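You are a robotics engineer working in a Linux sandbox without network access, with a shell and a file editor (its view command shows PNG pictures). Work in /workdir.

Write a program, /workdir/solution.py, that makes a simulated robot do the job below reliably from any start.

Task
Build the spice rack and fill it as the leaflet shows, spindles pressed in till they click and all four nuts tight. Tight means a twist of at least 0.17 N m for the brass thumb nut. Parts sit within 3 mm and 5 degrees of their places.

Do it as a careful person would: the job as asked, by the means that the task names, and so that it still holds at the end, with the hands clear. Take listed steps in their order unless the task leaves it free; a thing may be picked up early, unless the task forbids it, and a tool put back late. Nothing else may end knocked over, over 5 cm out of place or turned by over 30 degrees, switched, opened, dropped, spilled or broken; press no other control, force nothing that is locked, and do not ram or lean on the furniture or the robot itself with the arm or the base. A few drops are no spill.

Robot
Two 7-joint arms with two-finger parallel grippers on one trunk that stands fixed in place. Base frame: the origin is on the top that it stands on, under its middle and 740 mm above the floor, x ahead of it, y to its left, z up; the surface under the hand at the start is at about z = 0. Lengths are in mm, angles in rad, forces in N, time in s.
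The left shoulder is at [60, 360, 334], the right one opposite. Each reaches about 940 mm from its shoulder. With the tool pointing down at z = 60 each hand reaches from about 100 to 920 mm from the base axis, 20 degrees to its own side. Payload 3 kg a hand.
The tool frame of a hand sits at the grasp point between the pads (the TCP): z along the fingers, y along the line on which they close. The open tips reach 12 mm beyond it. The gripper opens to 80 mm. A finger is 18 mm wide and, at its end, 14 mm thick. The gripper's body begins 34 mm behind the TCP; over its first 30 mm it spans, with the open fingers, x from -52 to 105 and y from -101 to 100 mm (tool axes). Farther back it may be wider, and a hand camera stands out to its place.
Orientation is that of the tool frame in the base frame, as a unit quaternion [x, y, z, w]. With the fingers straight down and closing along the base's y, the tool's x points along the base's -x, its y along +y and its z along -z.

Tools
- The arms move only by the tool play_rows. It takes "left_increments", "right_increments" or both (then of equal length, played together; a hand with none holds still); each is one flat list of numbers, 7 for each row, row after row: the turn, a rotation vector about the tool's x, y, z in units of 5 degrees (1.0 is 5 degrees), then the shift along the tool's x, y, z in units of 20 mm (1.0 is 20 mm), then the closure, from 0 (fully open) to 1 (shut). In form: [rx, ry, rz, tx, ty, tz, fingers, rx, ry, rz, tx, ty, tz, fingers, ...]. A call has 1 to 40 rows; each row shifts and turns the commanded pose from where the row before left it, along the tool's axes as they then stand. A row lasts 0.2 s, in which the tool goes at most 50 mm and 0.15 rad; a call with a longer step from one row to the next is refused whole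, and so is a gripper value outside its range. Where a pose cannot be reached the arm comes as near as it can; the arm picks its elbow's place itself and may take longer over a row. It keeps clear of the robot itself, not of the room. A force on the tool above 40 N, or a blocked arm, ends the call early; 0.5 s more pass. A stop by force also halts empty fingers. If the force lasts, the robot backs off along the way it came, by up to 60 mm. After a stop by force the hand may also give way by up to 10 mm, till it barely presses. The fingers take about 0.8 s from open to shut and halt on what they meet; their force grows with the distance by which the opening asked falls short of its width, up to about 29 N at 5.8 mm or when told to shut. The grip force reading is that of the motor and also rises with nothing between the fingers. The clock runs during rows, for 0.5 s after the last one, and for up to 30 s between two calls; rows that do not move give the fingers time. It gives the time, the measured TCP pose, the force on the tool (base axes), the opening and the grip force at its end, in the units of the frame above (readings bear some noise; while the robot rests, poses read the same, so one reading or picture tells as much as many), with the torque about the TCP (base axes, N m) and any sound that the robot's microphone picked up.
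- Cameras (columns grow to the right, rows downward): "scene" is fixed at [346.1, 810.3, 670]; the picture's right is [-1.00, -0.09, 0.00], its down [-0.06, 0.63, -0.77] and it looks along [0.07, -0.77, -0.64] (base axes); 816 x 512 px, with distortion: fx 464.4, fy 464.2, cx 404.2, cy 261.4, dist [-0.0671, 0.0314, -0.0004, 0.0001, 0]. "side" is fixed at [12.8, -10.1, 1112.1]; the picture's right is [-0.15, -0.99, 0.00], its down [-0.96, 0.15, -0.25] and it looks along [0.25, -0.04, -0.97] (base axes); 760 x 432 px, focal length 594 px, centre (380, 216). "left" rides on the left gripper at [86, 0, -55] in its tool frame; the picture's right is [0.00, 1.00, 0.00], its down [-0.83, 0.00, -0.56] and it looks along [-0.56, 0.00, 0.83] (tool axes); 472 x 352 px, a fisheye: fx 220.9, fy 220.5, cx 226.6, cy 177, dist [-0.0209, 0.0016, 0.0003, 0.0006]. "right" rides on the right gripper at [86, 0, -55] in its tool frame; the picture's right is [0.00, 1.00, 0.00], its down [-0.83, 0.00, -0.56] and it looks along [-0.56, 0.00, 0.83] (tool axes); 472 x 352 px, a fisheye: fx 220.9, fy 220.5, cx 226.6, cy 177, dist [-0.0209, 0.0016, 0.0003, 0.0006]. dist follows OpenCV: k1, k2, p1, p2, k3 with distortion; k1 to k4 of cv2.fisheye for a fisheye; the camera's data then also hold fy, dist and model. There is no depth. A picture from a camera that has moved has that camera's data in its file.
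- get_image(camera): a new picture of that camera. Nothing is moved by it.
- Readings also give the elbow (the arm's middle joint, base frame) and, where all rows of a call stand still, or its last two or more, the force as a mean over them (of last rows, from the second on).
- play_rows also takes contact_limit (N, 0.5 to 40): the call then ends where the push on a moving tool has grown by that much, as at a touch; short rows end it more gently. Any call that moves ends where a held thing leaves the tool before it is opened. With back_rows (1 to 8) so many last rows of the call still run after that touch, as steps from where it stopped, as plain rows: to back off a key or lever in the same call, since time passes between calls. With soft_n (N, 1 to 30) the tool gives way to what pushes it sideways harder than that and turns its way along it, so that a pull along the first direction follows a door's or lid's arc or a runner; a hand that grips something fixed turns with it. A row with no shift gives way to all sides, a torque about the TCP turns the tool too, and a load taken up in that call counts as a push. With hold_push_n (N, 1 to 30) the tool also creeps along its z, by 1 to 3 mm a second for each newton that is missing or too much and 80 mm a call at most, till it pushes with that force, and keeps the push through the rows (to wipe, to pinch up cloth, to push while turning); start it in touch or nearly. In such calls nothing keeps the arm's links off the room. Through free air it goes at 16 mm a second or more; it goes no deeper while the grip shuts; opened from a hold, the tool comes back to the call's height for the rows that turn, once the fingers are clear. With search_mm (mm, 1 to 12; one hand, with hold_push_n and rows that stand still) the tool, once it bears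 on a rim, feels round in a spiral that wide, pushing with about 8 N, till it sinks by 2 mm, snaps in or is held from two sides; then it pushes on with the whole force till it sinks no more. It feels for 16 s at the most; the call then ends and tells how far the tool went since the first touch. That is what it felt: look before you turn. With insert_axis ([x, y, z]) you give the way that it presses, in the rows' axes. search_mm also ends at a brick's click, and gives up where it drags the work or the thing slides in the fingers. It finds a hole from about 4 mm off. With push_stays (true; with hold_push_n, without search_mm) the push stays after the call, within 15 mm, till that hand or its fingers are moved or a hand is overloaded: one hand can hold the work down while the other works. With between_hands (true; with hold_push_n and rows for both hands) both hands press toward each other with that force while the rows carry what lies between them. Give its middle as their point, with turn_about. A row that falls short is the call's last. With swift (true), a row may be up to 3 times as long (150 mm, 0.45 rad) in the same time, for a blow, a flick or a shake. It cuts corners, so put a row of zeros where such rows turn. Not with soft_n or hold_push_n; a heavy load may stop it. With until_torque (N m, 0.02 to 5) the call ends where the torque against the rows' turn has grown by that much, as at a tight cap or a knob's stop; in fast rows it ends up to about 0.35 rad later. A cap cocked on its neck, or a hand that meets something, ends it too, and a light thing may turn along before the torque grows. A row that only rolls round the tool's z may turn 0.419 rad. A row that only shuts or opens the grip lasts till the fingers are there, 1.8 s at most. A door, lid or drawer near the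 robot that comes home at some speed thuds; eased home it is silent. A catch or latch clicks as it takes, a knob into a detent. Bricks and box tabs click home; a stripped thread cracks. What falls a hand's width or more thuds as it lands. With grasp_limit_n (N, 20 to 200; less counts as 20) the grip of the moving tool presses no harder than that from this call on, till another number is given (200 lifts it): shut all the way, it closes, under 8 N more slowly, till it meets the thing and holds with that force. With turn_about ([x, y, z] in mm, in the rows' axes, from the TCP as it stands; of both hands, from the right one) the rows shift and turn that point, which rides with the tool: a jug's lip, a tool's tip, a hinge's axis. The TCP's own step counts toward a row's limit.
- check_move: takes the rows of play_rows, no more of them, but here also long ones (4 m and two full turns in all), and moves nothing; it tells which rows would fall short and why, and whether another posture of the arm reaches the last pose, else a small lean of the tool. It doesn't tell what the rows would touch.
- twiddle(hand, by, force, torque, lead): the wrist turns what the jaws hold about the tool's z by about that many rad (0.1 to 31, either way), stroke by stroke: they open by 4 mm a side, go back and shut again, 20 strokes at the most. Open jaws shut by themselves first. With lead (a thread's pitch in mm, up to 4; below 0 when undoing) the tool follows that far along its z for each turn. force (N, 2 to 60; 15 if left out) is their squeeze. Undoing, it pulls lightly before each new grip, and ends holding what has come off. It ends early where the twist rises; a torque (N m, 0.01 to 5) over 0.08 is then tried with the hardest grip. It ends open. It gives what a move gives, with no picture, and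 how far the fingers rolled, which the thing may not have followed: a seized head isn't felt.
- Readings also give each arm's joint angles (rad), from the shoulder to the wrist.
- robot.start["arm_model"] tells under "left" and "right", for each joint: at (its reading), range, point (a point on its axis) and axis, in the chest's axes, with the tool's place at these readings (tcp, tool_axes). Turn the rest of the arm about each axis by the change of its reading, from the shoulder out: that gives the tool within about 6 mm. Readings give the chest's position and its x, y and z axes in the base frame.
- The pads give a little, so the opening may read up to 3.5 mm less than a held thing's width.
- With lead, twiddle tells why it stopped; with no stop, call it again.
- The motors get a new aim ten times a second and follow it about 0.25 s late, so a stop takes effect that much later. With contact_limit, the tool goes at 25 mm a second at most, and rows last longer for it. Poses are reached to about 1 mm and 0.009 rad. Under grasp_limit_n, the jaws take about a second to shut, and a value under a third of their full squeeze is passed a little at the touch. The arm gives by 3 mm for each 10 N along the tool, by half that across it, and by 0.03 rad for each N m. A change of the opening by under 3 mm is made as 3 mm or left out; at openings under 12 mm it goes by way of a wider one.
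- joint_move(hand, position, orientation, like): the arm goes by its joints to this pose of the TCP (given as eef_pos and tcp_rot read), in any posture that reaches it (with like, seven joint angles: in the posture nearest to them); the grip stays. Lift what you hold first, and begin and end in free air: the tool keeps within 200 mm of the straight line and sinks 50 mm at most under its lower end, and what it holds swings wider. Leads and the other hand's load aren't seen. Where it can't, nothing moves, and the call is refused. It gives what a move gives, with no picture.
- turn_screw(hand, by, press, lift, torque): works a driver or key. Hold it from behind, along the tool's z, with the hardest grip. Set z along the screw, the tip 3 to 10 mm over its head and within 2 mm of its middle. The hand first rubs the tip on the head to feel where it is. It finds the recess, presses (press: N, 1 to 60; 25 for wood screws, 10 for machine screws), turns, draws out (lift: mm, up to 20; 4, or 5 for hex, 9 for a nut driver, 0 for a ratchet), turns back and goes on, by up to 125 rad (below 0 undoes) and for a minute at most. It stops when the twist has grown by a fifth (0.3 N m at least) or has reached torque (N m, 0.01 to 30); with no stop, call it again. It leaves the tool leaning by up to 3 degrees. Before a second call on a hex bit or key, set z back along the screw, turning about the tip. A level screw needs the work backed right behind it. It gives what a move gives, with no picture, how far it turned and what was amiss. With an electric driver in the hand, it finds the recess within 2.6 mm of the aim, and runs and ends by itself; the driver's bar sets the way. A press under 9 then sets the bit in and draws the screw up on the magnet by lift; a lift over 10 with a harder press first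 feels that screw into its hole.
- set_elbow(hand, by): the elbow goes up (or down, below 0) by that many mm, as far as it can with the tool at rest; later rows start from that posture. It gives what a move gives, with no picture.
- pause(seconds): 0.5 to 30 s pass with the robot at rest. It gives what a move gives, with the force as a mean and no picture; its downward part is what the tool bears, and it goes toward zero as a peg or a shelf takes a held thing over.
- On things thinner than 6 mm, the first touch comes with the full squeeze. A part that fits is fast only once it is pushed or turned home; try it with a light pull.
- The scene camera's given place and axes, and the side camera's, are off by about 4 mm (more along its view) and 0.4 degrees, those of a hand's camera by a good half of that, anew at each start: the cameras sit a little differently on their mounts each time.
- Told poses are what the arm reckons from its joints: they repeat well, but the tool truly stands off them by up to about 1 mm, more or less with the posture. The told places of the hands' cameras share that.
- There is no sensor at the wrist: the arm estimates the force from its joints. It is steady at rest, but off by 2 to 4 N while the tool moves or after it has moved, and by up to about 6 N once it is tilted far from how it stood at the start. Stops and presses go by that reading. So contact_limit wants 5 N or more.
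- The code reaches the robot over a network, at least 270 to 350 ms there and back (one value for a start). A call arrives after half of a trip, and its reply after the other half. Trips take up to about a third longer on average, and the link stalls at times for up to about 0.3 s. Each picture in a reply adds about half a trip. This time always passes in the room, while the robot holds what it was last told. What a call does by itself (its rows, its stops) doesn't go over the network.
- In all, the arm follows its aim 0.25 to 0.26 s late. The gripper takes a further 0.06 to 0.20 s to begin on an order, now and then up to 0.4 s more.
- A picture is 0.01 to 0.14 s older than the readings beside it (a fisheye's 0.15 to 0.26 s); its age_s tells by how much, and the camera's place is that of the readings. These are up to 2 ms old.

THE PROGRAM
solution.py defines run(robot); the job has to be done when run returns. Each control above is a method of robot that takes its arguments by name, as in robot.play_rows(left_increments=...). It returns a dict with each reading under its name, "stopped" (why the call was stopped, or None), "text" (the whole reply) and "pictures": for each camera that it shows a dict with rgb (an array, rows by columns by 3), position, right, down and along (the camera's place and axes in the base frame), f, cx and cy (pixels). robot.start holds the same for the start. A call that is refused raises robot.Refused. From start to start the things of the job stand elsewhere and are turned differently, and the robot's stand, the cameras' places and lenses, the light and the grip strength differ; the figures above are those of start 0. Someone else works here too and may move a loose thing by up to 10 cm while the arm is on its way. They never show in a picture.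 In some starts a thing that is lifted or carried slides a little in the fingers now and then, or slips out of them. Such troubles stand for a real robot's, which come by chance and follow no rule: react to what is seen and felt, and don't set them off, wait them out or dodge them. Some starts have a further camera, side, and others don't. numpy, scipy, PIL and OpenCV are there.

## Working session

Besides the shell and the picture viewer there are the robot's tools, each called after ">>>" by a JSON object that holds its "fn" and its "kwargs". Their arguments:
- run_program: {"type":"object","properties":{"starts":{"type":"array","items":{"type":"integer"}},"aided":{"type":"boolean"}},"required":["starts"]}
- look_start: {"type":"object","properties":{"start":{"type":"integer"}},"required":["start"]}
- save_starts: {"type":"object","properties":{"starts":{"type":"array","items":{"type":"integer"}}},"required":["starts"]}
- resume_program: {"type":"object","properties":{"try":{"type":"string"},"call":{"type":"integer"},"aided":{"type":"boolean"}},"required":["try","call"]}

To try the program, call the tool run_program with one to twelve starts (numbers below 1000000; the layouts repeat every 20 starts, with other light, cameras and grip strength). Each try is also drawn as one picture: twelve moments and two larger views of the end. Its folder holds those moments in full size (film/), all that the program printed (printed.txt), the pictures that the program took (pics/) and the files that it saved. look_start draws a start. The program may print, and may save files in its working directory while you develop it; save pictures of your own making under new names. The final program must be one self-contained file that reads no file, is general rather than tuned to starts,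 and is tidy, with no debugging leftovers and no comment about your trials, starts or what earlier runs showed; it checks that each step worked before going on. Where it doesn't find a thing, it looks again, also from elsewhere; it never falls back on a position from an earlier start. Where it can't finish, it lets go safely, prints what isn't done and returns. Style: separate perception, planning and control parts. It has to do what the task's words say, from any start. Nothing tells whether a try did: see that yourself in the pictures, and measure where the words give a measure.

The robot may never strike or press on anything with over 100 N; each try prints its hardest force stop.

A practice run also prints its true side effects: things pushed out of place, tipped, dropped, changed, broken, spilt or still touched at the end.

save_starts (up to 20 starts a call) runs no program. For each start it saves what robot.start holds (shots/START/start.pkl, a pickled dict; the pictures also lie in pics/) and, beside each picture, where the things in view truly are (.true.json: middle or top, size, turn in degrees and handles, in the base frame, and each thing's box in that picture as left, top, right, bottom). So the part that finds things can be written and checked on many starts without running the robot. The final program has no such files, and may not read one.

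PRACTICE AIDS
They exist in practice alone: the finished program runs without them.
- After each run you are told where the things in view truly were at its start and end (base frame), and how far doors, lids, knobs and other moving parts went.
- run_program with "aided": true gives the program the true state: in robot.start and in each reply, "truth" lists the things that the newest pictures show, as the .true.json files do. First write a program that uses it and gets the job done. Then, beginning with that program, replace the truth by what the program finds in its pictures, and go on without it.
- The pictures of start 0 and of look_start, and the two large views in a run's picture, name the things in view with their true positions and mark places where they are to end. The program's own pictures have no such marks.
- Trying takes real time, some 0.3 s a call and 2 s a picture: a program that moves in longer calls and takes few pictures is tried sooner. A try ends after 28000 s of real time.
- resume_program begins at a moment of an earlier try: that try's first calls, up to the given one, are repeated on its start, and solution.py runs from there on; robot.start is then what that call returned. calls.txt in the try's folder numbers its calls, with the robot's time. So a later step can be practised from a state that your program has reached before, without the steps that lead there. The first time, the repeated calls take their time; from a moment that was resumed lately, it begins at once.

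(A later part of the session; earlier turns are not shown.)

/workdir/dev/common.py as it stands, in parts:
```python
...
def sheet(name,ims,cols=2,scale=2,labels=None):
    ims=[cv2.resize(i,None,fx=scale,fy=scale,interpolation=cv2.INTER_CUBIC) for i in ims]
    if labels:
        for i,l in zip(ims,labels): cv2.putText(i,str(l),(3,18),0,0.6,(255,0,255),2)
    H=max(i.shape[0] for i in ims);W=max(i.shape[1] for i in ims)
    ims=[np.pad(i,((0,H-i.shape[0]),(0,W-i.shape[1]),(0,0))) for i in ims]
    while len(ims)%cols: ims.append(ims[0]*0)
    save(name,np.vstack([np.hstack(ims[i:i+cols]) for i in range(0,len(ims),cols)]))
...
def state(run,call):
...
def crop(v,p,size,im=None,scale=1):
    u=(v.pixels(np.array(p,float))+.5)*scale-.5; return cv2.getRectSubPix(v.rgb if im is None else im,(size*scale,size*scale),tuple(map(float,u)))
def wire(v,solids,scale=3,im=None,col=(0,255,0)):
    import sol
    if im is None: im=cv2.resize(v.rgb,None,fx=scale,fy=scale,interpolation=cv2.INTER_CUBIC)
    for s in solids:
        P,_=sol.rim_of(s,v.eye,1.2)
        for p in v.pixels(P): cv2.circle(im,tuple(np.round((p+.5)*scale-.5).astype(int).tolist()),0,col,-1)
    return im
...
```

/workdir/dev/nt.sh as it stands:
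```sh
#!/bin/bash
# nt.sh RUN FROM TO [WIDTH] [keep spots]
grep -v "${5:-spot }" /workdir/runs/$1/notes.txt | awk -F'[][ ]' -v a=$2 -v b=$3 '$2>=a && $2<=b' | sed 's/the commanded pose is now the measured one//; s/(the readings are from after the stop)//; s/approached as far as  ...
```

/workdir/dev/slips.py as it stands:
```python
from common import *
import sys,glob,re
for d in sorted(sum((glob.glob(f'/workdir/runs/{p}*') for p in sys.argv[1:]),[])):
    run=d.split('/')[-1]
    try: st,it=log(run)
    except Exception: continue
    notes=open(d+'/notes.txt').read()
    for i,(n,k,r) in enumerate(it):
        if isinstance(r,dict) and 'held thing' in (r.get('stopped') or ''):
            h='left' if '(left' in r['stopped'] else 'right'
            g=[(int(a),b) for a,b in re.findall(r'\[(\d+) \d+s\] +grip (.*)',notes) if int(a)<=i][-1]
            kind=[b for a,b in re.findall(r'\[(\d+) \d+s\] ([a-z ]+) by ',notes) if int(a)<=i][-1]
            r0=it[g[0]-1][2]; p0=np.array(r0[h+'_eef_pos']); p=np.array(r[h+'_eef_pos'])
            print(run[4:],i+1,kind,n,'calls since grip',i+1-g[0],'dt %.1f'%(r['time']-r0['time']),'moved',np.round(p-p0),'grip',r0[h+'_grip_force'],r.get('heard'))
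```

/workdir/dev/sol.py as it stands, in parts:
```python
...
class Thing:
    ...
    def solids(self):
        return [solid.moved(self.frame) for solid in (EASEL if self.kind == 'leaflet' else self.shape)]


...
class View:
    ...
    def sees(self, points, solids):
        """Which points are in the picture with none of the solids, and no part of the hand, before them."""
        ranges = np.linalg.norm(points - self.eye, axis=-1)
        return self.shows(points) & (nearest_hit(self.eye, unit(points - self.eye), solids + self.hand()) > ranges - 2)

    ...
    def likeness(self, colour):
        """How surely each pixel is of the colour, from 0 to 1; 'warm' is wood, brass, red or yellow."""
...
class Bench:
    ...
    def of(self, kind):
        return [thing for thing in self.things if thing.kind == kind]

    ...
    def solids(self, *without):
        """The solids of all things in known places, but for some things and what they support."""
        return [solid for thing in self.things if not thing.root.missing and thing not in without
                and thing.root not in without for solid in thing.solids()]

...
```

>>> {"fn": "run_program", "kwargs": {"starts": [80,81,82,83,84,85,86,87,88,89,90,91], "aided": true}}

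```text
start 80: the program ran to its end; ended at 2020 s after 663 calls; force stops 0; side effects: none; picture: runs/029_start80/film.png
truly, at the start (base frame, mm): rack shelf board middle [252.0, -32.0, 45.0], turned -9.0 degrees; end board middle [245.0, 220.0, 25.0], turned 98.0 degrees; end board middle [356.0, -181.0, 25.0], turned -16.0 degrees; bored rail middle [462.0, 411.0, 5.0], turned -168.0 degrees; grooved rail middle [365.0, 300.0, 5.0], turned 14.0 degrees; back board middle [288.0, -383.0, 46.0], turned 13.0 degrees; paprika jar middle [472.0, -439.0, 46.0], turned -28.0 degrees; turmeric jar middle [189.0, 154.0, 46.0], turned 121.0 degrees; oregano jar middle [384.0, -507.0, 46.0], turned 46.0 degrees; pepper jar middle [411.0, -283.0, 46.0], turned -167.0 degrees; gallery spindle middle [228.0, -348.0, 40.0], turned -77.0 degrees; gallery spindle middle [277.0, -336.0, 40.0], turned -77.0 degrees; gallery spindle middle [325.0, -325.0, 40.0], turned -77.0 degrees; brass thumb nut middle [365.0, 77.0, 9.0], turned 70.0 degrees; brass thumb nut middle [433.0, 57.0, 9.0], turned -80.0 degrees; brass thumb nut middle [195.0, 93.0, 9.0], turned 92.0 degrees
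truly, at the end (base frame, mm): rack shelf board middle [257.0, -35.0, 45.0], turned -102.0 degrees; end board middle [284.0, 89.0, 43.0], turned 78.0 degrees; end board middle [230.0, -160.0, 43.0], turned -102.0 degrees; bored rail middle [219.0, -27.0, 73.0], turned 78.0 degrees; grooved rail middle [294.0, -44.0, 73.0], turned 78.0 degrees; back board middle [294.0, -43.0, 42.0], turned 78.0 degrees; paprika jar middle [275.0, 47.0, 56.0], turned 80.0 degrees; turmeric jar middle [263.0, -9.0, 56.0], turned 69.0 degrees; oregano jar middle [251.0, -62.0, 56.0], turned -151.0 degrees; pepper jar middle [239.0, -118.0, 56.0], turned -180.0 degrees; gallery spindle middle [208.0, -82.0, 42.0], turned 179.0 degrees; gallery spindle middle [232.0, 27.0, 42.0], turned -102.0 degrees; gallery spindle middle [220.0, -27.0, 42.0], turned -117.0 degrees; brass thumb nut middle [193.0, -151.0, 86.0], turned -49.0 degrees; brass thumb nut middle [267.0, -168.0, 86.0], turned -136.0 degrees; brass thumb nut middle [321.0, 81.0, 86.0], turned 9.0 degrees
The rack is built and filled.
calls 663 sim 2020 real 1727 cpu 144

start 81: the program ran to its end; ended at 1943 s after 550 calls; force stops 0; side effects: none; picture: runs/029_start81/film.png
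truly, at the start (base frame, mm): rack shelf board middle [236.0, -206.0, 45.0], turned -90.0 degrees; end board middle [97.0, -175.0, 25.0], turned -1.0 degrees; end board middle [365.0, -592.0, 25.0], turned -43.0 degrees; bored rail middle [179.0, 85.0, 5.0], turned 11.0 degrees; grooved rail middle [294.0, 257.0, 5.0], turned -17.0 degrees; back board middle [257.0, -465.0, 46.0], turned 18.0 degrees; paprika jar middle [257.0, -568.0, 46.0], turned 47.0 degrees; turmeric jar middle [336.0, -113.0, 46.0], turned -57.0 degrees; oregano jar middle [-21.0, -488.0, 46.0], turned -52.0 degrees; pepper jar middle [352.0, -251.0, 46.0], turned -14.0 degrees; gallery spindle middle [194.0, -436.0, 40.0], turned -72.0 degrees; gallery spindle middle [242.0, -420.0, 40.0], turned -72.0 degrees; gallery spindle middle [289.0, -404.0, 40.0], turned -72.0 degrees; brass thumb nut middle [135.0, -96.0, 9.0], turned -52.0 degrees; brass thumb nut middle [345.0, -48.0, 9.0], turned 26.0 degrees; brass thumb nut middle [134.0, -48.0, 9.0], turned -106.0 degrees
truly, at the end (base frame, mm): rack shelf board middle [450.0, 307.0, 45.0], turned -23.0 degrees; end board middle [567.0, 259.0, 43.0], turned 157.0 degrees; end board middle [333.0, 356.0, 43.0], turned -23.0 degrees; bored rail middle [436.0, 272.0, 73.0], turned -23.0 degrees; grooved rail middle [465.0, 342.0, 73.0], turned -23.0 degrees; back board middle [465.0, 342.0, 42.0], turned 157.0 degrees; paprika jar middle [373.0, 339.0, 56.0], turned -21.0 degrees; turmeric jar middle [425.0, 318.0, 56.0], turned -79.0 degrees; oregano jar middle [476.0, 296.0, 56.0], turned 0.0 degrees; pepper jar middle [528.0, 275.0, 56.0], turned 53.0 degrees; gallery spindle middle [487.0, 251.0, 42.0], turned -172.0 degrees; gallery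 spindle middle [435.0, 272.0, 42.0], turned -120.0 degrees; gallery spindle middle [384.0, 294.0, 42.0], turned 158.0 degrees; brass thumb nut middle [553.0, 223.0, 86.0], turned -60.0 degrees; brass thumb nut middle [347.0, 391.0, 86.0], turned 15.0 degrees; brass thumb nut middle [318.0, 321.0, 86.0], turned -97.0 degrees
The rack is built and filled.
calls 550 sim 1943 real 1825 cpu 202

start 82: the program ran to its end; ended at 1775 s after 537 calls; force stops 0; side effects: none; picture: runs/029_start82/film.png
truly, at the start (base frame, mm): rack shelf board middle [186.0, 98.0, 45.0], turned -180.0 degrees; end board middle [214.0, -2.0, 25.0], turned 59.0 degrees; end board middle [173.0, -273.0, 25.0], turned 63.0 degrees; bored rail middle [409.0, 372.0, 5.0], turned 5.0 degrees; grooved rail middle [262.0, 425.0, 5.0], turned -2.0 degrees; back board middle [434.0, -198.0, 46.0], turned -3.0 degrees; paprika jar middle [321.0, -406.0, 46.0], turned 77.0 degrees; turmeric jar middle [409.0, 93.0, 46.0], turned 24.0 degrees; oregano jar middle [104.0, -123.0, 46.0], turned -143.0 degrees; pepper jar middle [379.0, -11.0, 46.0], turned 8.0 degrees; gallery spindle middle [386.0, -148.0, 40.0], turned -93.0 degrees; gallery spindle middle [436.0, -150.0, 40.0], turned -93.0 degrees; gallery spindle middle [486.0, -153.0, 40.0], turned -93.0 degrees; brass thumb nut middle [193.0, 365.0, 9.0], turned 172.0 degrees; brass thumb nut middle [347.0, 492.0, 9.0], turned 9.0 degrees; brass thumb nut middle [386.0, 315.0, 9.0], turned -89.0 degrees
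truly, at the end (base frame, mm): rack shelf board middle [341.0, 172.0, 45.0], turned -166.0 degrees; end board middle [218.0, 140.0, 43.0], turned -166.0 degrees; end board middle [464.0, 204.0, 43.0], turned -165.0 degrees; bored rail middle [332.0, 208.0, 73.0], turned -166.0 degrees; grooved rail middle [350.0, 135.0, 73.0], turned 15.0 degrees; back board middle [350.0, 135.0, 42.0], turned -166.0 degrees; paprika jar middle [423.0, 192.0, 56.0], turned -88.0 degrees; turmeric jar middle [369.0, 178.0, 56.0], turned 8.0 degrees; oregano jar middle [314.0, 164.0, 56.0], turned -128.0 degrees; pepper jar middle [260.0, 151.0, 56.0], turned 37.0 degrees; gallery spindle middle [277.0, 194.0, 42.0], turned -61.0 degrees; gallery spindle middle [386.0, 222.0, 42.0], turned -61.0 degrees; gallery spindle middle [332.0, 208.0, 42.0], turned -62.0 degrees; brass thumb nut middle [474.0, 167.0, 86.0], turned -67.0 degrees; brass thumb nut middle [209.0, 177.0, 86.0], turned -52.0 degrees; brass thumb nut middle [228.0, 103.0, 86.0], turned -141.0 degrees
The rack is built and filled.
calls 537 sim 1775 real 1675 cpu 157

start 83: the program ran to its end; ended at 2116 s after 692 calls; force stops 0; side effects: sr oregano on the floor; picture: runs/029_start83/film.png
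truly, at the start (base frame, mm): rack shelf board middle [365.0, -299.0, 45.0], turned 172.0 degrees; end board middle [428.0, -149.0, 25.0], turned 153.0 degrees; end board middle [216.0, -172.0, 25.0], turned 70.0 degrees; bored rail middle [282.0, 204.0, 5.0], turned 1.0 degrees; grooved rail middle [335.0, 351.0, 5.0], turned 36.0 degrees; back board middle [257.0, -522.0, 46.0], turned -12.0 degrees; paprika jar middle [234.0, -676.0, 46.0], turned -51.0 degrees; turmeric jar middle [415.0, 47.0, 46.0], turned -130.0 degrees; oregano jar middle [511.0, -554.0, 46.0], turned 21.0 degrees; pepper jar middle [60.0, -222.0, 46.0], turned -139.0 degrees; gallery spindle middle [218.0, -465.0, 40.0], turned -102.0 degrees; gallery spindle middle [267.0, -475.0, 40.0], turned -102.0 degrees; gallery spindle middle [316.0, -485.0, 40.0], turned -102.0 degrees; brass thumb nut middle [445.0, -51.0, 9.0], turned 140.0 degrees; brass thumb nut middle [332.0, -39.0, 9.0], turned 120.0 degrees; brass thumb nut middle [179.0, 35.0, 9.0], turned -169.0 degrees
truly, at the end (base frame, mm): rack shelf board middle [295.0, 26.0, 45.0], turned 88.0 degrees; end board middle [299.0, 153.0, 43.0], turned -92.0 degrees; end board middle [291.0, -101.0, 43.0], turned 88.0 degrees; bored rail middle [333.0, 24.0, 73.0], turned 88.0 degrees; grooved rail middle [257.0, 27.0, 73.0], turned -92.0 degrees; back board middle [257.0, 27.0, 42.0], turned -92.0 degrees; paprika jar middle [292.0, -58.0, 56.0], turned -7.0 degrees; turmeric jar middle [294.0, -2.0, 56.0], turned -42.0 degrees; pepper jar middle [60.0, -222.0, 46.0], turned -139.0 degrees; gallery spindle middle [335.0, 80.0, 42.0], turned 42.0 degrees; gallery spindle middle [333.0, 24.0, 42.0], turned 41.0 degrees; gallery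 spindle middle [331.0, -32.0, 42.0], turned -50.0 degrees; brass thumb nut middle [261.0, 154.0, 86.0], turned 23.0 degrees; brass thumb nut middle [337.0, 151.0, 86.0], turned 105.0 degrees; brass thumb nut middle [252.0, -100.0, 86.0], turned 106.0 degrees; brass thumb nut middle [328.0, -103.0, 86.0], turned 161.0 degrees
Stopped, because not found: green jar.
Not done: green jar, black jar
calls 692 sim 2115 real 1928 cpu 182

start 84: the program ran to its end; ended at 1640 s after 472 calls; force stops 0; side effects: none; picture: runs/029_start84/film.png
truly, at the start (base frame, mm): rack shelf board middle [304.0, -96.0, 45.0], turned -97.0 degrees; end board middle [509.0, 217.0, 25.0], turned 92.0 degrees; end board middle [485.0, 57.0, 25.0], turned 1.0 degrees; bored rail middle [386.0, 352.0, 5.0], turned 86.0 degrees; grooved rail middle [190.0, 126.0, 5.0], turned -83.0 degrees; back board middle [337.0, -347.0, 46.0], turned -14.0 degrees; paprika jar middle [404.0, -457.0, 46.0], turned 158.0 degrees; turmeric jar middle [474.0, 335.0, 46.0], turned 47.0 degrees; oregano jar middle [120.0, -505.0, 46.0], turned -172.0 degrees; pepper jar middle [143.0, -231.0, 46.0], turned -143.0 degrees; gallery spindle middle [300.0, -289.0, 40.0], turned -104.0 degrees; gallery spindle middle [349.0, -301.0, 40.0], turned -104.0 degrees; gallery spindle middle [397.0, -312.0, 40.0], turned -104.0 degrees; brass thumb nut middle [435.0, 139.0, 9.0], turned 143.0 degrees; brass thumb nut middle [330.0, 133.0, 9.0], turned 73.0 degrees; brass thumb nut middle [110.0, 164.0, 9.0], turned -152.0 degrees
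truly, at the end (base frame, mm): rack shelf board middle [315.0, -99.0, 45.0], turned -101.0 degrees; end board middle [339.0, 25.0, 43.0], turned 79.0 degrees; end board middle [291.0, -224.0, 43.0], turned -101.0 degrees; bored rail middle [277.0, -92.0, 73.0], turned -101.0 degrees; grooved rail middle [352.0, -107.0, 73.0], turned -101.0 degrees; back board middle [352.0, -106.0, 42.0], turned -101.0 degrees; paprika jar middle [331.0, -17.0, 56.0], turned 161.0 degrees; turmeric jar middle [320.0, -72.0, 56.0], turned -39.0 degrees; oregano jar middle [310.0, -127.0, 56.0], turned -153.0 degrees; pepper jar middle [300.0, -181.0, 56.0], turned -123.0 degrees; gallery spindle middle [288.0, -37.0, 42.0], turned -176.0 degrees; gallery spindle middle [267.0, -147.0, 42.0], turned -115.0 degrees; gallery spindle middle [278.0, -92.0, 42.0], turned -116.0 degrees; brass thumb nut middle [302.0, 33.0, 86.0], turned -137.0 degrees; brass thumb nut middle [254.0, -217.0, 86.0], turned 61.0 degrees; brass thumb nut middle [376.0, 18.0, 86.0], turned 132.0 degrees
The rack is built and filled.
calls 472 sim 1640 real 1626 cpu 126

start 85: the program ran to its end; ended at 1919 s after 568 calls; force stops 1, the hardest at 40 N; side effects: none; picture: runs/029_start85/film.png
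truly, at the start (base frame, mm): rack shelf board middle [304.0, -175.0, 45.0], turned 91.0 degrees; end board middle [219.0, 65.0, 25.0], turned -4.0 degrees; end board middle [211.0, -658.0, 25.0], turned 65.0 degrees; bored rail middle [169.0, 200.0, 5.0], turned 2.0 degrees; grooved rail middle [463.0, 222.0, 5.0], turned -10.0 degrees; back board middle [365.0, -500.0, 46.0], turned 16.0 degrees; paprika jar middle [435.0, -293.0, 46.0], turned 48.0 degrees; turmeric jar middle [454.0, 82.0, 46.0], turned -27.0 degrees; oregano jar middle [196.0, -395.0, 46.0], turned -108.0 degrees; pepper jar middle [483.0, -92.0, 46.0], turned 116.0 degrees; gallery spindle middle [304.0, -467.0, 40.0], turned -74.0 degrees; gallery spindle middle [352.0, -454.0, 40.0], turned -74.0 degrees; gallery spindle middle [400.0, -440.0, 40.0], turned -74.0 degrees; brass thumb nut middle [326.0, 96.0, 9.0], turned 74.0 degrees; brass thumb nut middle [368.0, 42.0, 9.0], turned 121.0 degrees; brass thumb nut middle [64.0, 112.0, 9.0], turned 78.0 degrees
truly, at the end (base frame, mm): rack shelf board middle [306.0, -168.0, 45.0], turned 91.0 degrees; end board middle [304.0, -42.0, 43.0], turned -89.0 degrees; end board middle [308.0, -295.0, 43.0], turned 91.0 degrees; bored rail middle [344.0, -168.0, 73.0], turned 91.0 degrees; grooved rail middle [268.0, -169.0, 73.0], turned -89.0 degrees; back board middle [268.0, -169.0, 42.0], turned 91.0 degrees; paprika jar middle [308.0, -253.0, 56.0], turned 34.0 degrees; turmeric jar middle [307.0, -197.0, 56.0], turned -71.0 degrees; oregano jar middle [305.0, -140.0, 56.0], turned 178.0 degrees; pepper jar middle [305.0, -85.0, 56.0], turned 42.0 degrees; gallery spindle middle [343.0, -112.0, 42.0], turned 121.0 degrees; gallery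 spindle middle [344.0, -168.0, 42.0], turned -27.0 degrees; gallery spindle middle [345.0, -224.0, 42.0], turned -43.0 degrees; brass thumb nut middle [346.0, -295.0, 86.0], turned 106.0 degrees; brass thumb nut middle [266.0, -42.0, 86.0], turned 24.0 degrees; brass thumb nut middle [270.0, -296.0, 86.0], turned -38.0 degrees
The rack is built and filled.
calls 568 sim 1918 real 1741 cpu 178

start 86: the program ran to its end; ended at 1361 s after 397 calls; force stops 0; side effects: none; picture: runs/029_start86/film.png
truly, at the start (base frame, mm): rack shelf board middle [351.0, 147.0, 45.0], turned 98.0 degrees; end board middle [202.0, 270.0, 25.0], turned 106.0 degrees; end board middle [112.0, 61.0, 25.0], turned -44.0 degrees; bored rail middle [305.0, 568.0, 5.0], turned 4.0 degrees; grooved rail middle [95.0, 490.0, 5.0], turned 178.0 degrees; back board middle [406.0, -136.0, 46.0], turned 22.0 degrees; paprika jar middle [156.0, -236.0, 46.0], turned -146.0 degrees; turmeric jar middle [440.0, 425.0, 46.0], turned 176.0 degrees; oregano jar middle [478.0, -257.0, 46.0], turned -76.0 degrees; pepper jar middle [70.0, -135.0, 46.0], turned -69.0 degrees; gallery spindle middle [342.0, -109.0, 40.0], turned -68.0 degrees; gallery spindle middle [389.0, -91.0, 40.0], turned -68.0 degrees; gallery spindle middle [435.0, -73.0, 40.0], turned -68.0 degrees; brass thumb nut middle [160.0, 416.0, 9.0], turned 154.0 degrees; brass thumb nut middle [136.0, 546.0, 9.0], turned -29.0 degrees; brass thumb nut middle [452.0, 236.0, 9.0], turned -140.0 degrees
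truly, at the end (base frame, mm): rack shelf board middle [349.0, 146.0, 45.0], turned 95.0 degrees; end board middle [337.0, 273.0, 43.0], turned 95.0 degrees; end board middle [360.0, 20.0, 43.0], turned -85.0 degrees; bored rail middle [386.0, 150.0, 73.0], turned -85.0 degrees; grooved rail middle [311.0, 143.0, 73.0], turned 95.0 degrees; back board middle [311.0, 143.0, 42.0], turned -85.0 degrees; paprika jar middle [156.0, -236.0, 46.0], turned -146.0 degrees; turmeric jar middle [440.0, 425.0, 46.0], turned 176.0 degrees; oregano jar middle [478.0, -257.0, 46.0], turned -76.0 degrees; pepper jar middle [70.0, -135.0, 46.0], turned -69.0 degrees; gallery spindle middle [382.0, 205.0, 42.0], turned -54.0 degrees; gallery spindle middle [387.0, 149.0, 42.0], turned -54.0 degrees; gallery spindle middle [392.0, 94.0, 42.0], turned -72.0 degrees; brass thumb nut middle [160.0, 416.0, 9.0], turned 154.0 degrees; brass thumb nut middle [376.0, 276.0, 86.0], turned 160.0 degrees; brass thumb nut middle [300.0, 269.0, 86.0], turned 178.0 degrees
Stopped, because no hand gets the nut to its place.
Not done: nut, red jar, yellow jar, green jar, black jar
calls 397 sim 1361 real 1444 cpu 201

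start 87: the program ran to its end; ended at 1818 s after 572 calls; force stops 0; side effects: none; picture: runs/029_start87/film.png
truly, at the start (base frame, mm): rack shelf board middle [269.0, 144.0, 45.0], turned -92.0 degrees; end board middle [380.0, 255.0, 25.0], turned -144.0 degrees; end board middle [98.0, 85.0, 25.0], turned -44.0 degrees; bored rail middle [526.0, 432.0, 5.0], turned 16.0 degrees; grooved rail middle [334.0, 575.0, 5.0], turned 170.0 degrees; back board middle [414.0, -118.0, 46.0], turned 30.0 degrees; paprika jar middle [318.0, -274.0, 46.0], turned 84.0 degrees; turmeric jar middle [521.0, 327.0, 46.0], turned 127.0 degrees; oregano jar middle [509.0, -246.0, 46.0], turned 140.0 degrees; pepper jar middle [215.0, -160.0, 46.0], turned 116.0 degrees; gallery spindle middle [347.0, -101.0, 40.0], turned -60.0 degrees; gallery spindle middle [390.0, -76.0, 40.0], turned -60.0 degrees; gallery spindle middle [434.0, -51.0, 40.0], turned -60.0 degrees; brass thumb nut middle [172.0, 240.0, 9.0], turned -52.0 degrees; brass thumb nut middle [321.0, 427.0, 9.0], turned 14.0 degrees; brass thumb nut middle [381.0, 107.0, 9.0], turned 127.0 degrees
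truly, at the end (base frame, mm): rack shelf board middle [283.0, 105.0, 45.0], turned -97.0 degrees; end board middle [268.0, -21.0, 43.0], turned -97.0 degrees; end board middle [297.0, 231.0, 43.0], turned -97.0 degrees; bored rail middle [245.0, 109.0, 73.0], turned -97.0 degrees; grooved rail middle [320.0, 100.0, 73.0], turned 83.0 degrees; back board middle [320.0, 100.0, 42.0], turned -97.0 degrees; paprika jar middle [293.0, 188.0, 56.0], turned 137.0 degrees; turmeric jar middle [286.0, 133.0, 56.0], turned -45.0 degrees; oregano jar middle [279.0, 78.0, 56.0], turned 164.0 degrees; pepper jar middle [273.0, 21.0, 56.0], turned 65.0 degrees; gallery spindle middle [238.0, 54.0, 42.0], turned -127.0 degrees; gallery spindle middle [245.0, 109.0, 42.0], turned -22.0 degrees; gallery spindle middle [251.0, 165.0, 42.0], turned -7.0 degrees; brass thumb nut middle [306.0, -26.0, 86.0], turned -59.0 degrees; brass thumb nut middle [335.0, 227.0, 86.0], turned 167.0 degrees; brass thumb nut middle [230.0, -17.0, 86.0], turned 45.0 degrees
The rack is built and filled.
calls 572 sim 1818 real 1644 cpu 132

start 88: the program ran to its end; ended at 2192 s after 723 calls; force stops 0; side effects: none; picture: runs/029_start88/film.png
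truly, at the start (base frame, mm): rack shelf board middle [307.0, -143.0, 45.0], turned -97.0 degrees; end board middle [177.0, -103.0, 25.0], turned 133.0 degrees; end board middle [247.0, -399.0, 25.0], turned 165.0 degrees; bored rail middle [268.0, 168.0, 5.0], turned 2.0 degrees; grooved rail middle [310.0, 317.0, 5.0], turned 172.0 degrees; back board middle [428.0, -478.0, 46.0], turned 12.0 degrees; paprika jar middle [102.0, -617.0, 46.0], turned 56.0 degrees; turmeric jar middle [437.0, -91.0, 46.0], turned 157.0 degrees; oregano jar middle [185.0, -528.0, 46.0], turned 84.0 degrees; pepper jar middle [348.0, -350.0, 46.0], turned 70.0 degrees; gallery spindle middle [369.0, -441.0, 40.0], turned -78.0 degrees; gallery spindle middle [418.0, -431.0, 40.0], turned -78.0 degrees; gallery spindle middle [467.0, -420.0, 40.0], turned -78.0 degrees; brass thumb nut middle [315.0, 58.0, 9.0], turned 28.0 degrees; brass thumb nut middle [359.0, 104.0, 9.0], turned 11.0 degrees; brass thumb nut middle [259.0, 89.0, 9.0], turned 72.0 degrees
truly, at the end (base frame, mm): rack shelf board middle [393.0, 32.0, 45.0], turned -134.0 degrees; end board middle [304.0, -59.0, 43.0], turned -134.0 degrees; end board middle [482.0, 122.0, 43.0], turned 46.0 degrees; bored rail middle [366.0, 58.0, 73.0], turned 46.0 degrees; grooved rail middle [420.0, 5.0, 73.0], turned -134.0 degrees; back board middle [420.0, 5.0, 42.0], turned -134.0 degrees; paprika jar middle [452.0, 92.0, 56.0], turned 116.0 degrees; turmeric jar middle [413.0, 51.0, 56.0], turned 158.0 degrees; oregano jar middle [382.0, -108.0, 22.0], turned -20.0 degrees; pepper jar middle [348.0, -350.0, 46.0], turned 70.0 degrees; gallery spindle middle [327.0, 18.0, 42.0], turned 1.0 degrees; gallery spindle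 middle [366.0, 58.0, 42.0], turned -44.0 degrees; gallery spindle middle [405.0, 98.0, 42.0], turned 10.0 degrees; brass thumb nut middle [277.0, -32.0, 86.0], turned 92.0 degrees; brass thumb nut middle [509.0, 96.0, 86.0], turned -36.0 degrees; brass thumb nut middle [455.0, 149.0, 86.0], turned 73.0 degrees
Stopped, because not found: green jar.
Not done: green jar, black jar
calls 723 sim 2192 real 1942 cpu 232

start 89: the program ran to its end; ended at 1929 s after 599 calls; force stops 1, the hardest at 40 N; side effects: none; picture: runs/029_start89/film.png
truly, at the start (base frame, mm): rack shelf board middle [279.0, -217.0, 45.0], turned -84.0 degrees; end board middle [420.0, -272.0, 25.0], turned -71.0 degrees; end board middle [407.0, -405.0, 25.0], turned 160.0 degrees; bored rail middle [291.0, 142.0, 5.0], turned -12.0 degrees; grooved rail middle [410.0, 270.0, 5.0], turned 174.0 degrees; back board middle [297.0, -568.0, 46.0], turned -10.0 degrees; paprika jar middle [122.0, -681.0, 46.0], turned -152.0 degrees; turmeric jar middle [221.0, -16.0, 46.0], turned -37.0 degrees; oregano jar middle [91.0, -507.0, 46.0], turned 34.0 degrees; pepper jar middle [289.0, -430.0, 46.0], turned 149.0 degrees; gallery spindle middle [256.0, -512.0, 40.0], turned -100.0 degrees; gallery spindle middle [306.0, -521.0, 40.0], turned -100.0 degrees; gallery spindle middle [355.0, -530.0, 40.0], turned -100.0 degrees; brass thumb nut middle [145.0, -123.0, 9.0], turned 28.0 degrees; brass thumb nut middle [509.0, -7.0, 9.0], turned 35.0 degrees; brass thumb nut middle [324.0, -37.0, 9.0], turned 161.0 degrees
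truly, at the end (base frame, mm): rack shelf board middle [316.0, -55.0, 45.0], turned -103.0 degrees; end board middle [288.0, -178.0, 43.0], turned -103.0 degrees; end board middle [345.0, 69.0, 43.0], turned -103.0 degrees; bored rail middle [279.0, -46.0, 73.0], turned -103.0 degrees; grooved rail middle [353.0, -63.0, 73.0], turned 77.0 degrees; back board middle [354.0, -63.0, 42.0], turned 77.0 degrees; paprika jar middle [335.0, 27.0, 56.0], turned -75.0 degrees; turmeric jar middle [323.0, -27.0, 56.0], turned -34.0 degrees; oregano jar middle [310.0, -83.0, 56.0], turned 51.0 degrees; pepper jar middle [298.0, -137.0, 56.0], turned -29.0 degrees; gallery spindle middle [267.0, -101.0, 42.0], turned -58.0 degrees; gallery spindle middle [279.0, -46.0, 42.0], turned -58.0 degrees; gallery spindle middle [292.0, 8.0, 42.0], turned 17.0 degrees; brass thumb nut middle [307.0, 78.0, 86.0], turned 45.0 degrees; brass thumb nut middle [251.0, -170.0, 86.0], turned -52.0 degrees; brass thumb nut middle [382.0, 61.0, 86.0], turned -110.0 degrees
The rack is built and filled.
calls 599 sim 1929 real 1667 cpu 143

start 90: the program ran to its end; ended at 1820 s after 557 calls; force stops 0; side effects: none; picture: runs/029_start90/film.png
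truly, at the start (base frame, mm): rack shelf board middle [244.0, -202.0, 45.0], turned 169.0 degrees; end board middle [339.0, -61.0, 25.0], turned -95.0 degrees; end board middle [401.0, -347.0, 25.0], turned 92.0 degrees; bored rail middle [492.0, 29.0, 5.0], turned -92.0 degrees; grooved rail middle [394.0, 120.0, 5.0], turned 81.0 degrees; back board middle [408.0, -490.0, 46.0], turned 0.0 degrees; paprika jar middle [344.0, -657.0, 46.0], turned 138.0 degrees; turmeric jar middle [361.0, 337.0, 46.0], turned -4.0 degrees; oregano jar middle [198.0, -405.0, 46.0], turned 152.0 degrees; pepper jar middle [184.0, -547.0, 46.0], turned 105.0 degrees; gallery spindle middle [358.0, -442.0, 40.0], turned -90.0 degrees; gallery spindle middle [408.0, -442.0, 40.0], turned -90.0 degrees; gallery spindle middle [458.0, -442.0, 40.0], turned -90.0 degrees; brass thumb nut middle [162.0, -7.0, 9.0], turned 60.0 degrees; brass thumb nut middle [219.0, 1.0, 9.0], turned -15.0 degrees; brass thumb nut middle [220.0, 90.0, 9.0], turned -18.0 degrees
truly, at the end (base frame, mm): rack shelf board middle [310.0, -165.0, 45.0], turned 146.0 degrees; end board middle [415.0, -235.0, 43.0], turned 146.0 degrees; end board middle [204.0, -95.0, 43.0], turned -34.0 degrees; bored rail middle [331.0, -134.0, 73.0], turned -34.0 degrees; grooved rail middle [289.0, -196.0, 73.0], turned -34.0 degrees; back board middle [289.0, -197.0, 42.0], turned -34.0 degrees; paprika jar middle [379.0, -211.0, 56.0], turned -106.0 degrees; turmeric jar middle [333.0, -180.0, 56.0], turned 115.0 degrees; oregano jar middle [286.0, -149.0, 56.0], turned 73.0 degrees; pepper jar middle [240.0, -118.0, 56.0], turned -94.0 degrees; gallery spindle middle [284.0, -102.0, 42.0], turned -34.0 degrees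; gallery spindle middle [331.0, -133.0, 42.0], turned -34.0 degrees; gallery spindle middle [377.0, -165.0, 42.0], turned -34.0 degrees; brass thumb nut middle [225.0, -63.0, 86.0], turned 34.0 degrees; brass thumb nut middle [183.0, -126.0, 86.0], turned -98.0 degrees; brass thumb nut middle [436.0, -204.0, 86.0], turned -126.0 degrees
The rack is built and filled.
calls 557 sim 1820 real 1660 cpu 130

start 91: the program ran to its end; ended at 1890 s after 557 calls; force stops 0; side effects: none; picture: runs/029_start91/film.png
truly, at the start (base frame, mm): rack shelf board middle [187.0, 107.0, 45.0], turned -6.0 degrees; end board middle [226.0, 303.0, 25.0], turned 103.0 degrees; end board middle [374.0, -78.0, 25.0], turned 112.0 degrees; bored rail middle [476.0, 397.0, 5.0], turned 3.0 degrees; grooved rail middle [345.0, 503.0, 5.0], turned -23.0 degrees; back board middle [358.0, -224.0, 46.0], turned -12.0 degrees; paprika jar middle [221.0, -19.0, 46.0], turned 47.0 degrees; turmeric jar middle [327.0, 298.0, 46.0], turned -154.0 degrees; oregano jar middle [193.0, -337.0, 46.0], turned -147.0 degrees; pepper jar middle [197.0, -218.0, 46.0], turned -155.0 degrees; gallery spindle middle [319.0, -167.0, 40.0], turned -102.0 degrees; gallery spindle middle [368.0, -177.0, 40.0], turned -102.0 degrees; gallery spindle middle [417.0, -187.0, 40.0], turned -102.0 degrees; brass thumb nut middle [194.0, 364.0, 9.0], turned -47.0 degrees; brass thumb nut middle [523.0, 456.0, 9.0], turned -61.0 degrees; brass thumb nut middle [281.0, 377.0, 9.0], turned 173.0 degrees
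truly, at the end (base frame, mm): rack shelf board middle [286.0, 82.0, 45.0], turned -69.0 degrees; end board middle [240.0, 200.0, 43.0], turned -69.0 degrees; end board middle [332.0, -37.0, 43.0], turned 111.0 degrees; bored rail middle [251.0, 68.0, 73.0], turned -69.0 degrees; grooved rail middle [321.0, 95.0, 73.0], turned -69.0 degrees; back board middle [321.0, 95.0, 42.0], turned -69.0 degrees; paprika jar middle [255.0, 160.0, 56.0], turned 83.0 degrees; turmeric jar middle [275.0, 108.0, 56.0], turned 167.0 degrees; oregano jar middle [295.0, 56.0, 56.0], turned -156.0 degrees; pepper jar middle [316.0, 3.0, 56.0], turned -104.0 degrees; gallery spindle middle [271.0, 16.0, 42.0], turned -98.0 degrees; gallery spindle middle [250.0, 68.0, 42.0], turned -83.0 degrees; gallery spindle middle [230.0, 120.0, 42.0], turned -55.0 degrees; brass thumb nut middle [275.0, 214.0, 86.0], turned -139.0 degrees; brass thumb nut middle [367.0, -23.0, 86.0], turned -83.0 degrees; brass thumb nut middle [296.0, -51.0, 86.0], turned 165.0 degrees
The rack is built and filled.
calls 557 sim 1890 real 1746 cpu 177
```

```bash
cd /workdir; for s in 80 81 82 83 84 85 86 87 88 89 90 91; do echo "=== $s"; grep -h "INJECT\|SETBACK\|GAVE\|stance [1-9]\|Traceback\|LOAD MOVED\|above 40\|REFUSED" runs/029_start$s/notes.txt | sed 's/ [0-9]*s\]/]/; s/the commanded.*//' | cut -c1-120 | uniq; done
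```

```text
=== 80
[95] REFUSED joint_move it found no way there; nothing moved
[140] REFUSED joint_move it found no way there; nothing moved
[144] REFUSED joint_move it found no way there; nothing moved
[152] REFUSED joint_move it found no way there; nothing moved
[154] REFUSED joint_move it found no way there; nothing moved
[164] SETBACK the left arm did not get there: stopped in row 4 (left hand): the held thing left the tool; 
[400] SETBACK the right arm did not get there: stopped in row 4 (right hand): the held thing left the tool; 
[547] SETBACK the right arm did not get there: stopped in row 4 (right hand): the held thing left the tool; 
[576] green jar by right cost 3.0 stance 1 tilt 0.8>0.8 x 0 to [ 400. -120.]
[583] SETBACK the way down is not as planned
[583] green jar by right cost 2.4 stance 2 tilt 0.8>0.8 x 0 to [ 400. -120.]
=== 81
[125] REFUSED joint_move it found no way there; nothing moved
[128] REFUSED joint_move it found no way there; nothing moved
[418] SETBACK a pose was out of reach of the right arm
=== 82
[234]   LOAD MOVED
=== 83
[59] SETBACK the left arm did not get there: stopped (left hand): the held thing left the tool; 
[276] SETBACK the right arm finds no way
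[370] SETBACK the way down is not as planned
[511] SETBACK the right arm did not get there: stopped in row 5 (right hand): the held thing left the tool; 
[540] green jar by right cost 5.1 stance 2 tilt 0.3>1.3 x 0 to [440. -40.]
[559] SETBACK the right arm did not get there: stopped (right hand): the held thing left the tool; 
[623] SETBACK not found: green jar
[685] SETBACK not found: green jar
=== 84
[279] SETBACK the way down is not as planned
=== 85
[341] SETBACK the nut did not go in
[384] SETBACK the jaws did not close on the nut
[396] SETBACK the way down is not as planned
=== 86
[387] SETBACK no hand gets the nut to its place
=== 87
=== 88
[57] SETBACK the left arm did not get there: stopped in row 5 (left hand): the held thing left the tool; 
[549] SETBACK the right arm did not get there: stopped (right hand): the held thing left the tool; 
[578] green jar by left cost 6.6 stance 2 tilt 0.5>0.5 x -8 to [200.  14.]
[593] SETBACK the left arm did not get there: stopped in row 4 (left hand): the held thing left the tool; 
[652] SETBACK not found: green jar
[716] SETBACK not found: green jar
=== 89
[462] SETBACK the left arm did not get there: stopped in row 4 (left hand): the held thing left the tool; 
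[487] yellow jar by left cost 5.4 stance 2 tilt 0.1>1.5 x 0 to [360. 200.]
[493] REFUSED joint_move it found no way there; nothing moved
[496] REFUSED joint_move it found no way there; nothing moved
=== 90
[442] SETBACK the right arm did not get there: stopped in row 4 (right hand): the held thing left the tool; 
=== 91
[384] REFUSED joint_move it found no way there; nothing moved
```

```bash
cd /workdir; dev/nt.sh 029_start83 505 565 150 xxx | grep -v "twiddle\|spot"; echo; dev/nt.sh 029_start88 545 716 150 xxx | grep -v "twiddle" | grep -v "spot green jar . 0.[34]"; echo; grep -n "force" runs/029_start85/notes.txt runs/029_start89/notes.txt | cut -c1-250; cd dev; python3 drops.py 029 | cut -c1-170;  python3 slips.py 029 | cut -c1-170
```

```text
[506 1768s] TRUE green jar [ 0.4 -1.4 0. ] tilt 0
[509 1776s] grip 43.5 miss [0.1 0.2 0.2]
[511 1780s] play_rows: heard: thud | stopped in row 5 (right hand): the held thing left the tool; 
[511 1780s] SETBACK the right arm did not get there: stopped in row 5 (right hand): the held thing left the tool; 
[540 1830s] areas [(1, -47, -1085), (1, 141, -524), (1, -62, -933), (2, -46, -451), (2, 140, -1017), (2, -62, -510)]
[540 1830s] green jar by right cost 5.1 stance 2 tilt 0.3>1.3 x 0 to [440. -40.]
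[547 1858s] areas [(1, -47, -3825), (1, -46, -3240), (2, -49, 1498), (2, -64, 538), (2, -49, 1496), (2, -46, 1428)]
[547 1858s] TRUE green jar [ 0.2 -0.1 -0. ] tilt 90
[550 1867s] grip 43.0 miss [-0.3 0.1 -0.4]
[558 1882s] joint_move: heard: thud | stopped (right hand): the held thing left the tool; 
[559 1884s] joint_move: heard: thud, thud
[559 1884s] SETBACK the right arm did not get there: stopped (right hand): the held thing left the tool; 

[548 1857s] joint_move: stopped (right hand): the held thing left the tool; 
[549 1859s] SETBACK the right arm did not get there: stopped (right hand): the held thing left the tool; 
[578 1909s] spot green jar 1 0.54 0.18 [497. -44.]
[578 1909s] spot green jar 2 0.55 0.45 [ 360. -143.]
[578 1909s] areas [(2, -138, -895)]
[578 1909s] green jar by left cost 6.6 stance 2 tilt 0.5>0.5 x -8 to [200. 14.]
[588 1957s] spot green jar 1 0.74 0.23 [500. -43.]
[588 1957s] spot green jar 1 0.62 0.17 [479. -15.]
[588 1957s] spot green jar 1 0.60 0.04 [521. -81.]
[588 1957s] spot green jar 2 0.70 0.64 [ 360. -144.]
[588 1957s] spot green jar 2 0.56 0.18 [ 345. -118.]
[588 1957s] spot green jar 2 0.65 0.63 [ 358. -142.]
[588 1957s] areas [(2, -137, -1284), (2, -138, -1209), (2, -138, -1334)]
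[588 1957s] TRUE green jar [ 4. -3.2 -0. ] tilt 90
[591 1966s] grip 44.0 miss [-0.5 -0.4 0.6]
[593 1970s] play_rows: stopped in row 4 (left hand): the held thing left the tool; 
[593 1970s] SETBACK the left arm did not get there: stopped in row 4 (left hand): the held thing left the tool; 
[652 2069s] SETBACK not found: green jar
[716 2178s] SETBACK not found: green jar

runs/029_start85/notes.txt:212:[339 1074s]     play_rows: stopped in row 6 (left hand): the force on the tool passed its limit at 40 N (the readings are from after the stop); the commanded pose is now the measured one
runs/029_start89/notes.txt:168:[286 646s]     play_rows: the right tool went since the first touch: [-4.4, 0.1, -3.2] | stopped in row 2 (right hand): the force on the tool passed its limit at 40 N (the readings are from after the stop); the commande
start80 164 spindle [213. -89. 133.] +0s [ 1 -1] z44 t3 | +1s [0 0] z43 t0 | +43s [1 0] z43 t0 | +45s [1 0] z42 t0
start80 400 yellow jar [190. 155. 105.] +0s [-2  0] z46 t0
start80 547 green jar [ 385. -507.  165.] +0s [45 33] z22 t90 | +1s [45 32] z22 t90
start83 58 nut [238. -62. 158.] +0s [21  5] z9 t0
start83 511 green jar [ 511. -552.  193.] +0s [-56  60] z24 t88 | +2s [-56  59] z22 t90
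start83 558 green jar [440. -40. 202.] +0s [ 34 127] z22 t90 | +2s [-96 593] z-683 t114 | +4s [-68 538] z-718 t90
start88 57 shelf [ 306. -143.  132.] +0s [4 0] z48 t2 | +2s [5 0] z45 t0
start88 548 green jar [ 473. -286.  195.] +0s [59  3] z37 t67 | +1s [-76 171] z22 t90
start88 593 green jar [ 370. -131.  110.] +0s [12 23] z22 t90
start89 462 yellow jar [221. -14. 170.] +0s [-24 -68] z23 t89 | +2s [-164  -62] z22 t90 | +5s [-147  -64] z22 t90
start90 442 yellow jar [361. 337. 174.] +0s [  5 -10] z50 t5 | +1s [ 3 -7] z46 t0
start80 164 spindle play_rows calls since grip 15 dt 37.9 moved [-16. 258.  73.] grip 36.0 None
start80 400 yellow jar play_rows calls since grip 1 dt 1.9 moved [ 0. -0. 20.] grip 36.1 None
start80 547 green jar play_rows calls since grip 2 dt 3.1 moved [ 0.  0. 81.] grip 35.3 None
start83 58 nut joint_move calls since grip 3 dt 6.0 moved [-94. -24. 143.] grip 24.7 thud
start83 511 green jar play_rows calls since grip 2 dt 3.8 moved [  0.   0. 108.] grip 25.0 thud
start83 558 green jar joint_move calls since grip 8 dt 15.0 moved [ 10. 423. 180.] grip 24.9 thud
start88 57 shelf play_rows calls since grip 2 dt 3.7 moved [ -0.  -0. 108.] grip 40.2 thud
start88 548 green jar joint_move calls since grip 5 dt 10.6 moved [288. 242. 110.] grip 40.1 None
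start88 593 green jar play_rows calls since grip 2 dt 3.2 moved [-0.  0. 79.] grip 39.3 None
start89 462 yellow jar play_rows calls since grip 2 dt 3.2 moved [-0.  0. 85.] grip 37.1 None
start90 442 yellow jar play_rows calls since grip 2 dt 3.1 moved [-0. -0. 89.] grip 38.3 None
```

```bash
cd /workdir; cat > dev/slides.py <<'E'
import re,glob,sys,collections,numpy as np
D=collections.defaultdict(list)
for f in sorted(sum((glob.glob(f'/workdir/runs/{p}*/notes.txt') for p in sys.argv[1:]),[])):
    for m in re.finditer(r'\[(\d+) \d+s\] +TRUE held ([a-z ]+) \[(.*?)\] tilt (\d+)',open(f).read()):
        k=m[2].split()[-1] if 'board' not in m[2] else m[2]; v=[float(x) for x in m[3].split()]; D[k].append((v[2],int(m[4]),f.split('/')[-2][4:],m[1]))
for k,v in D.items():
    z=np.array([x[0] for x in v]); print(k,len(v),'median %.1f'%np.median(z),[(a,b,c[5:],d) for a,b,c,d in v if a>np.median(z)+2.2 or 4<b<80])
E
python3 dev/slides.py 025 027 028 029; grep -c . /dev/null; for r in runs/029*; do echo -n "$(basename $r) $(grep -c 'held thing left.*[^;]$\|SETBACK.*held thing' $r/notes.txt) | "; done
```

```text
back board 39 median 0.1 []
spindle 116 median -0.1 [(-7.5, 76, '50', '223')]
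end board 89 median -0.1 [(2.5, 4, '16', '215')]
rail 71 median 0.1 [(5.1, 0, '40', '274'), (0.3, 11, '42', '254'), (2.5, 0, '43', '347'), (6.9, 5, '43', '393'), (4.1, 3, '69', '272'), (-0.2, 8, '82', '234'), (4.5, 3, '86', '238')]
nut 150 median -0.1 [(1.2, 6, '48', '506')]
jar 148 median -0.1 []
shelf 29 median -0.3 []
0
029_start80 6 | 029_start81 0 | 029_start82 0 | 029_start83 6 | 029_start84 0 | 029_start85 0 | 029_start86 0 | 029_start87 0 | 029_start88 6 | 029_start89 2 | 029_start90 2 | 029_start91 0 | 
```

```bash
cd /workdir/dev; cat > t2.py <<'E'
from common import *; import sol,sys
run,call=sys.argv[1].split('@'); col=sys.argv[2]; p=np.array([float(x) for x in sys.argv[3].split(',')])
B,vs,t,A=state(run,int(call))
vs=[v for v in vs if v.sees(p[None]+(0,0,20),B.solids(*B.of(col+' jar')))[0]]; print(len(vs))
vs=sorted(vs,key=lambda v:np.linalg.norm(v.eye-p))[:4]
L=lambda v,c: cv2.resize((255*np.clip(np.dstack([v.likeness(c),v.likeness('table')*.4,0*v.likeness(c)]),0,1)).astype(np.uint8),None,fx=4,fy=4)
ims=[crop(v,p,80,wire(v,[],4),4) for v in vs]+[crop(v,p,80,L(v,col),4) for v in vs]
sheet('o.png',ims,len(vs),1)
E
python3 t2.py 029_start88@652 green 382,-108,22; V=1 N=1 python3 rf.py jar 029_start88@652 | cut -c1-200
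```

```text
10
start88 652 stock green jar MISSING; lying: {(382.0, -108.0, 22.0)} 3s 
```

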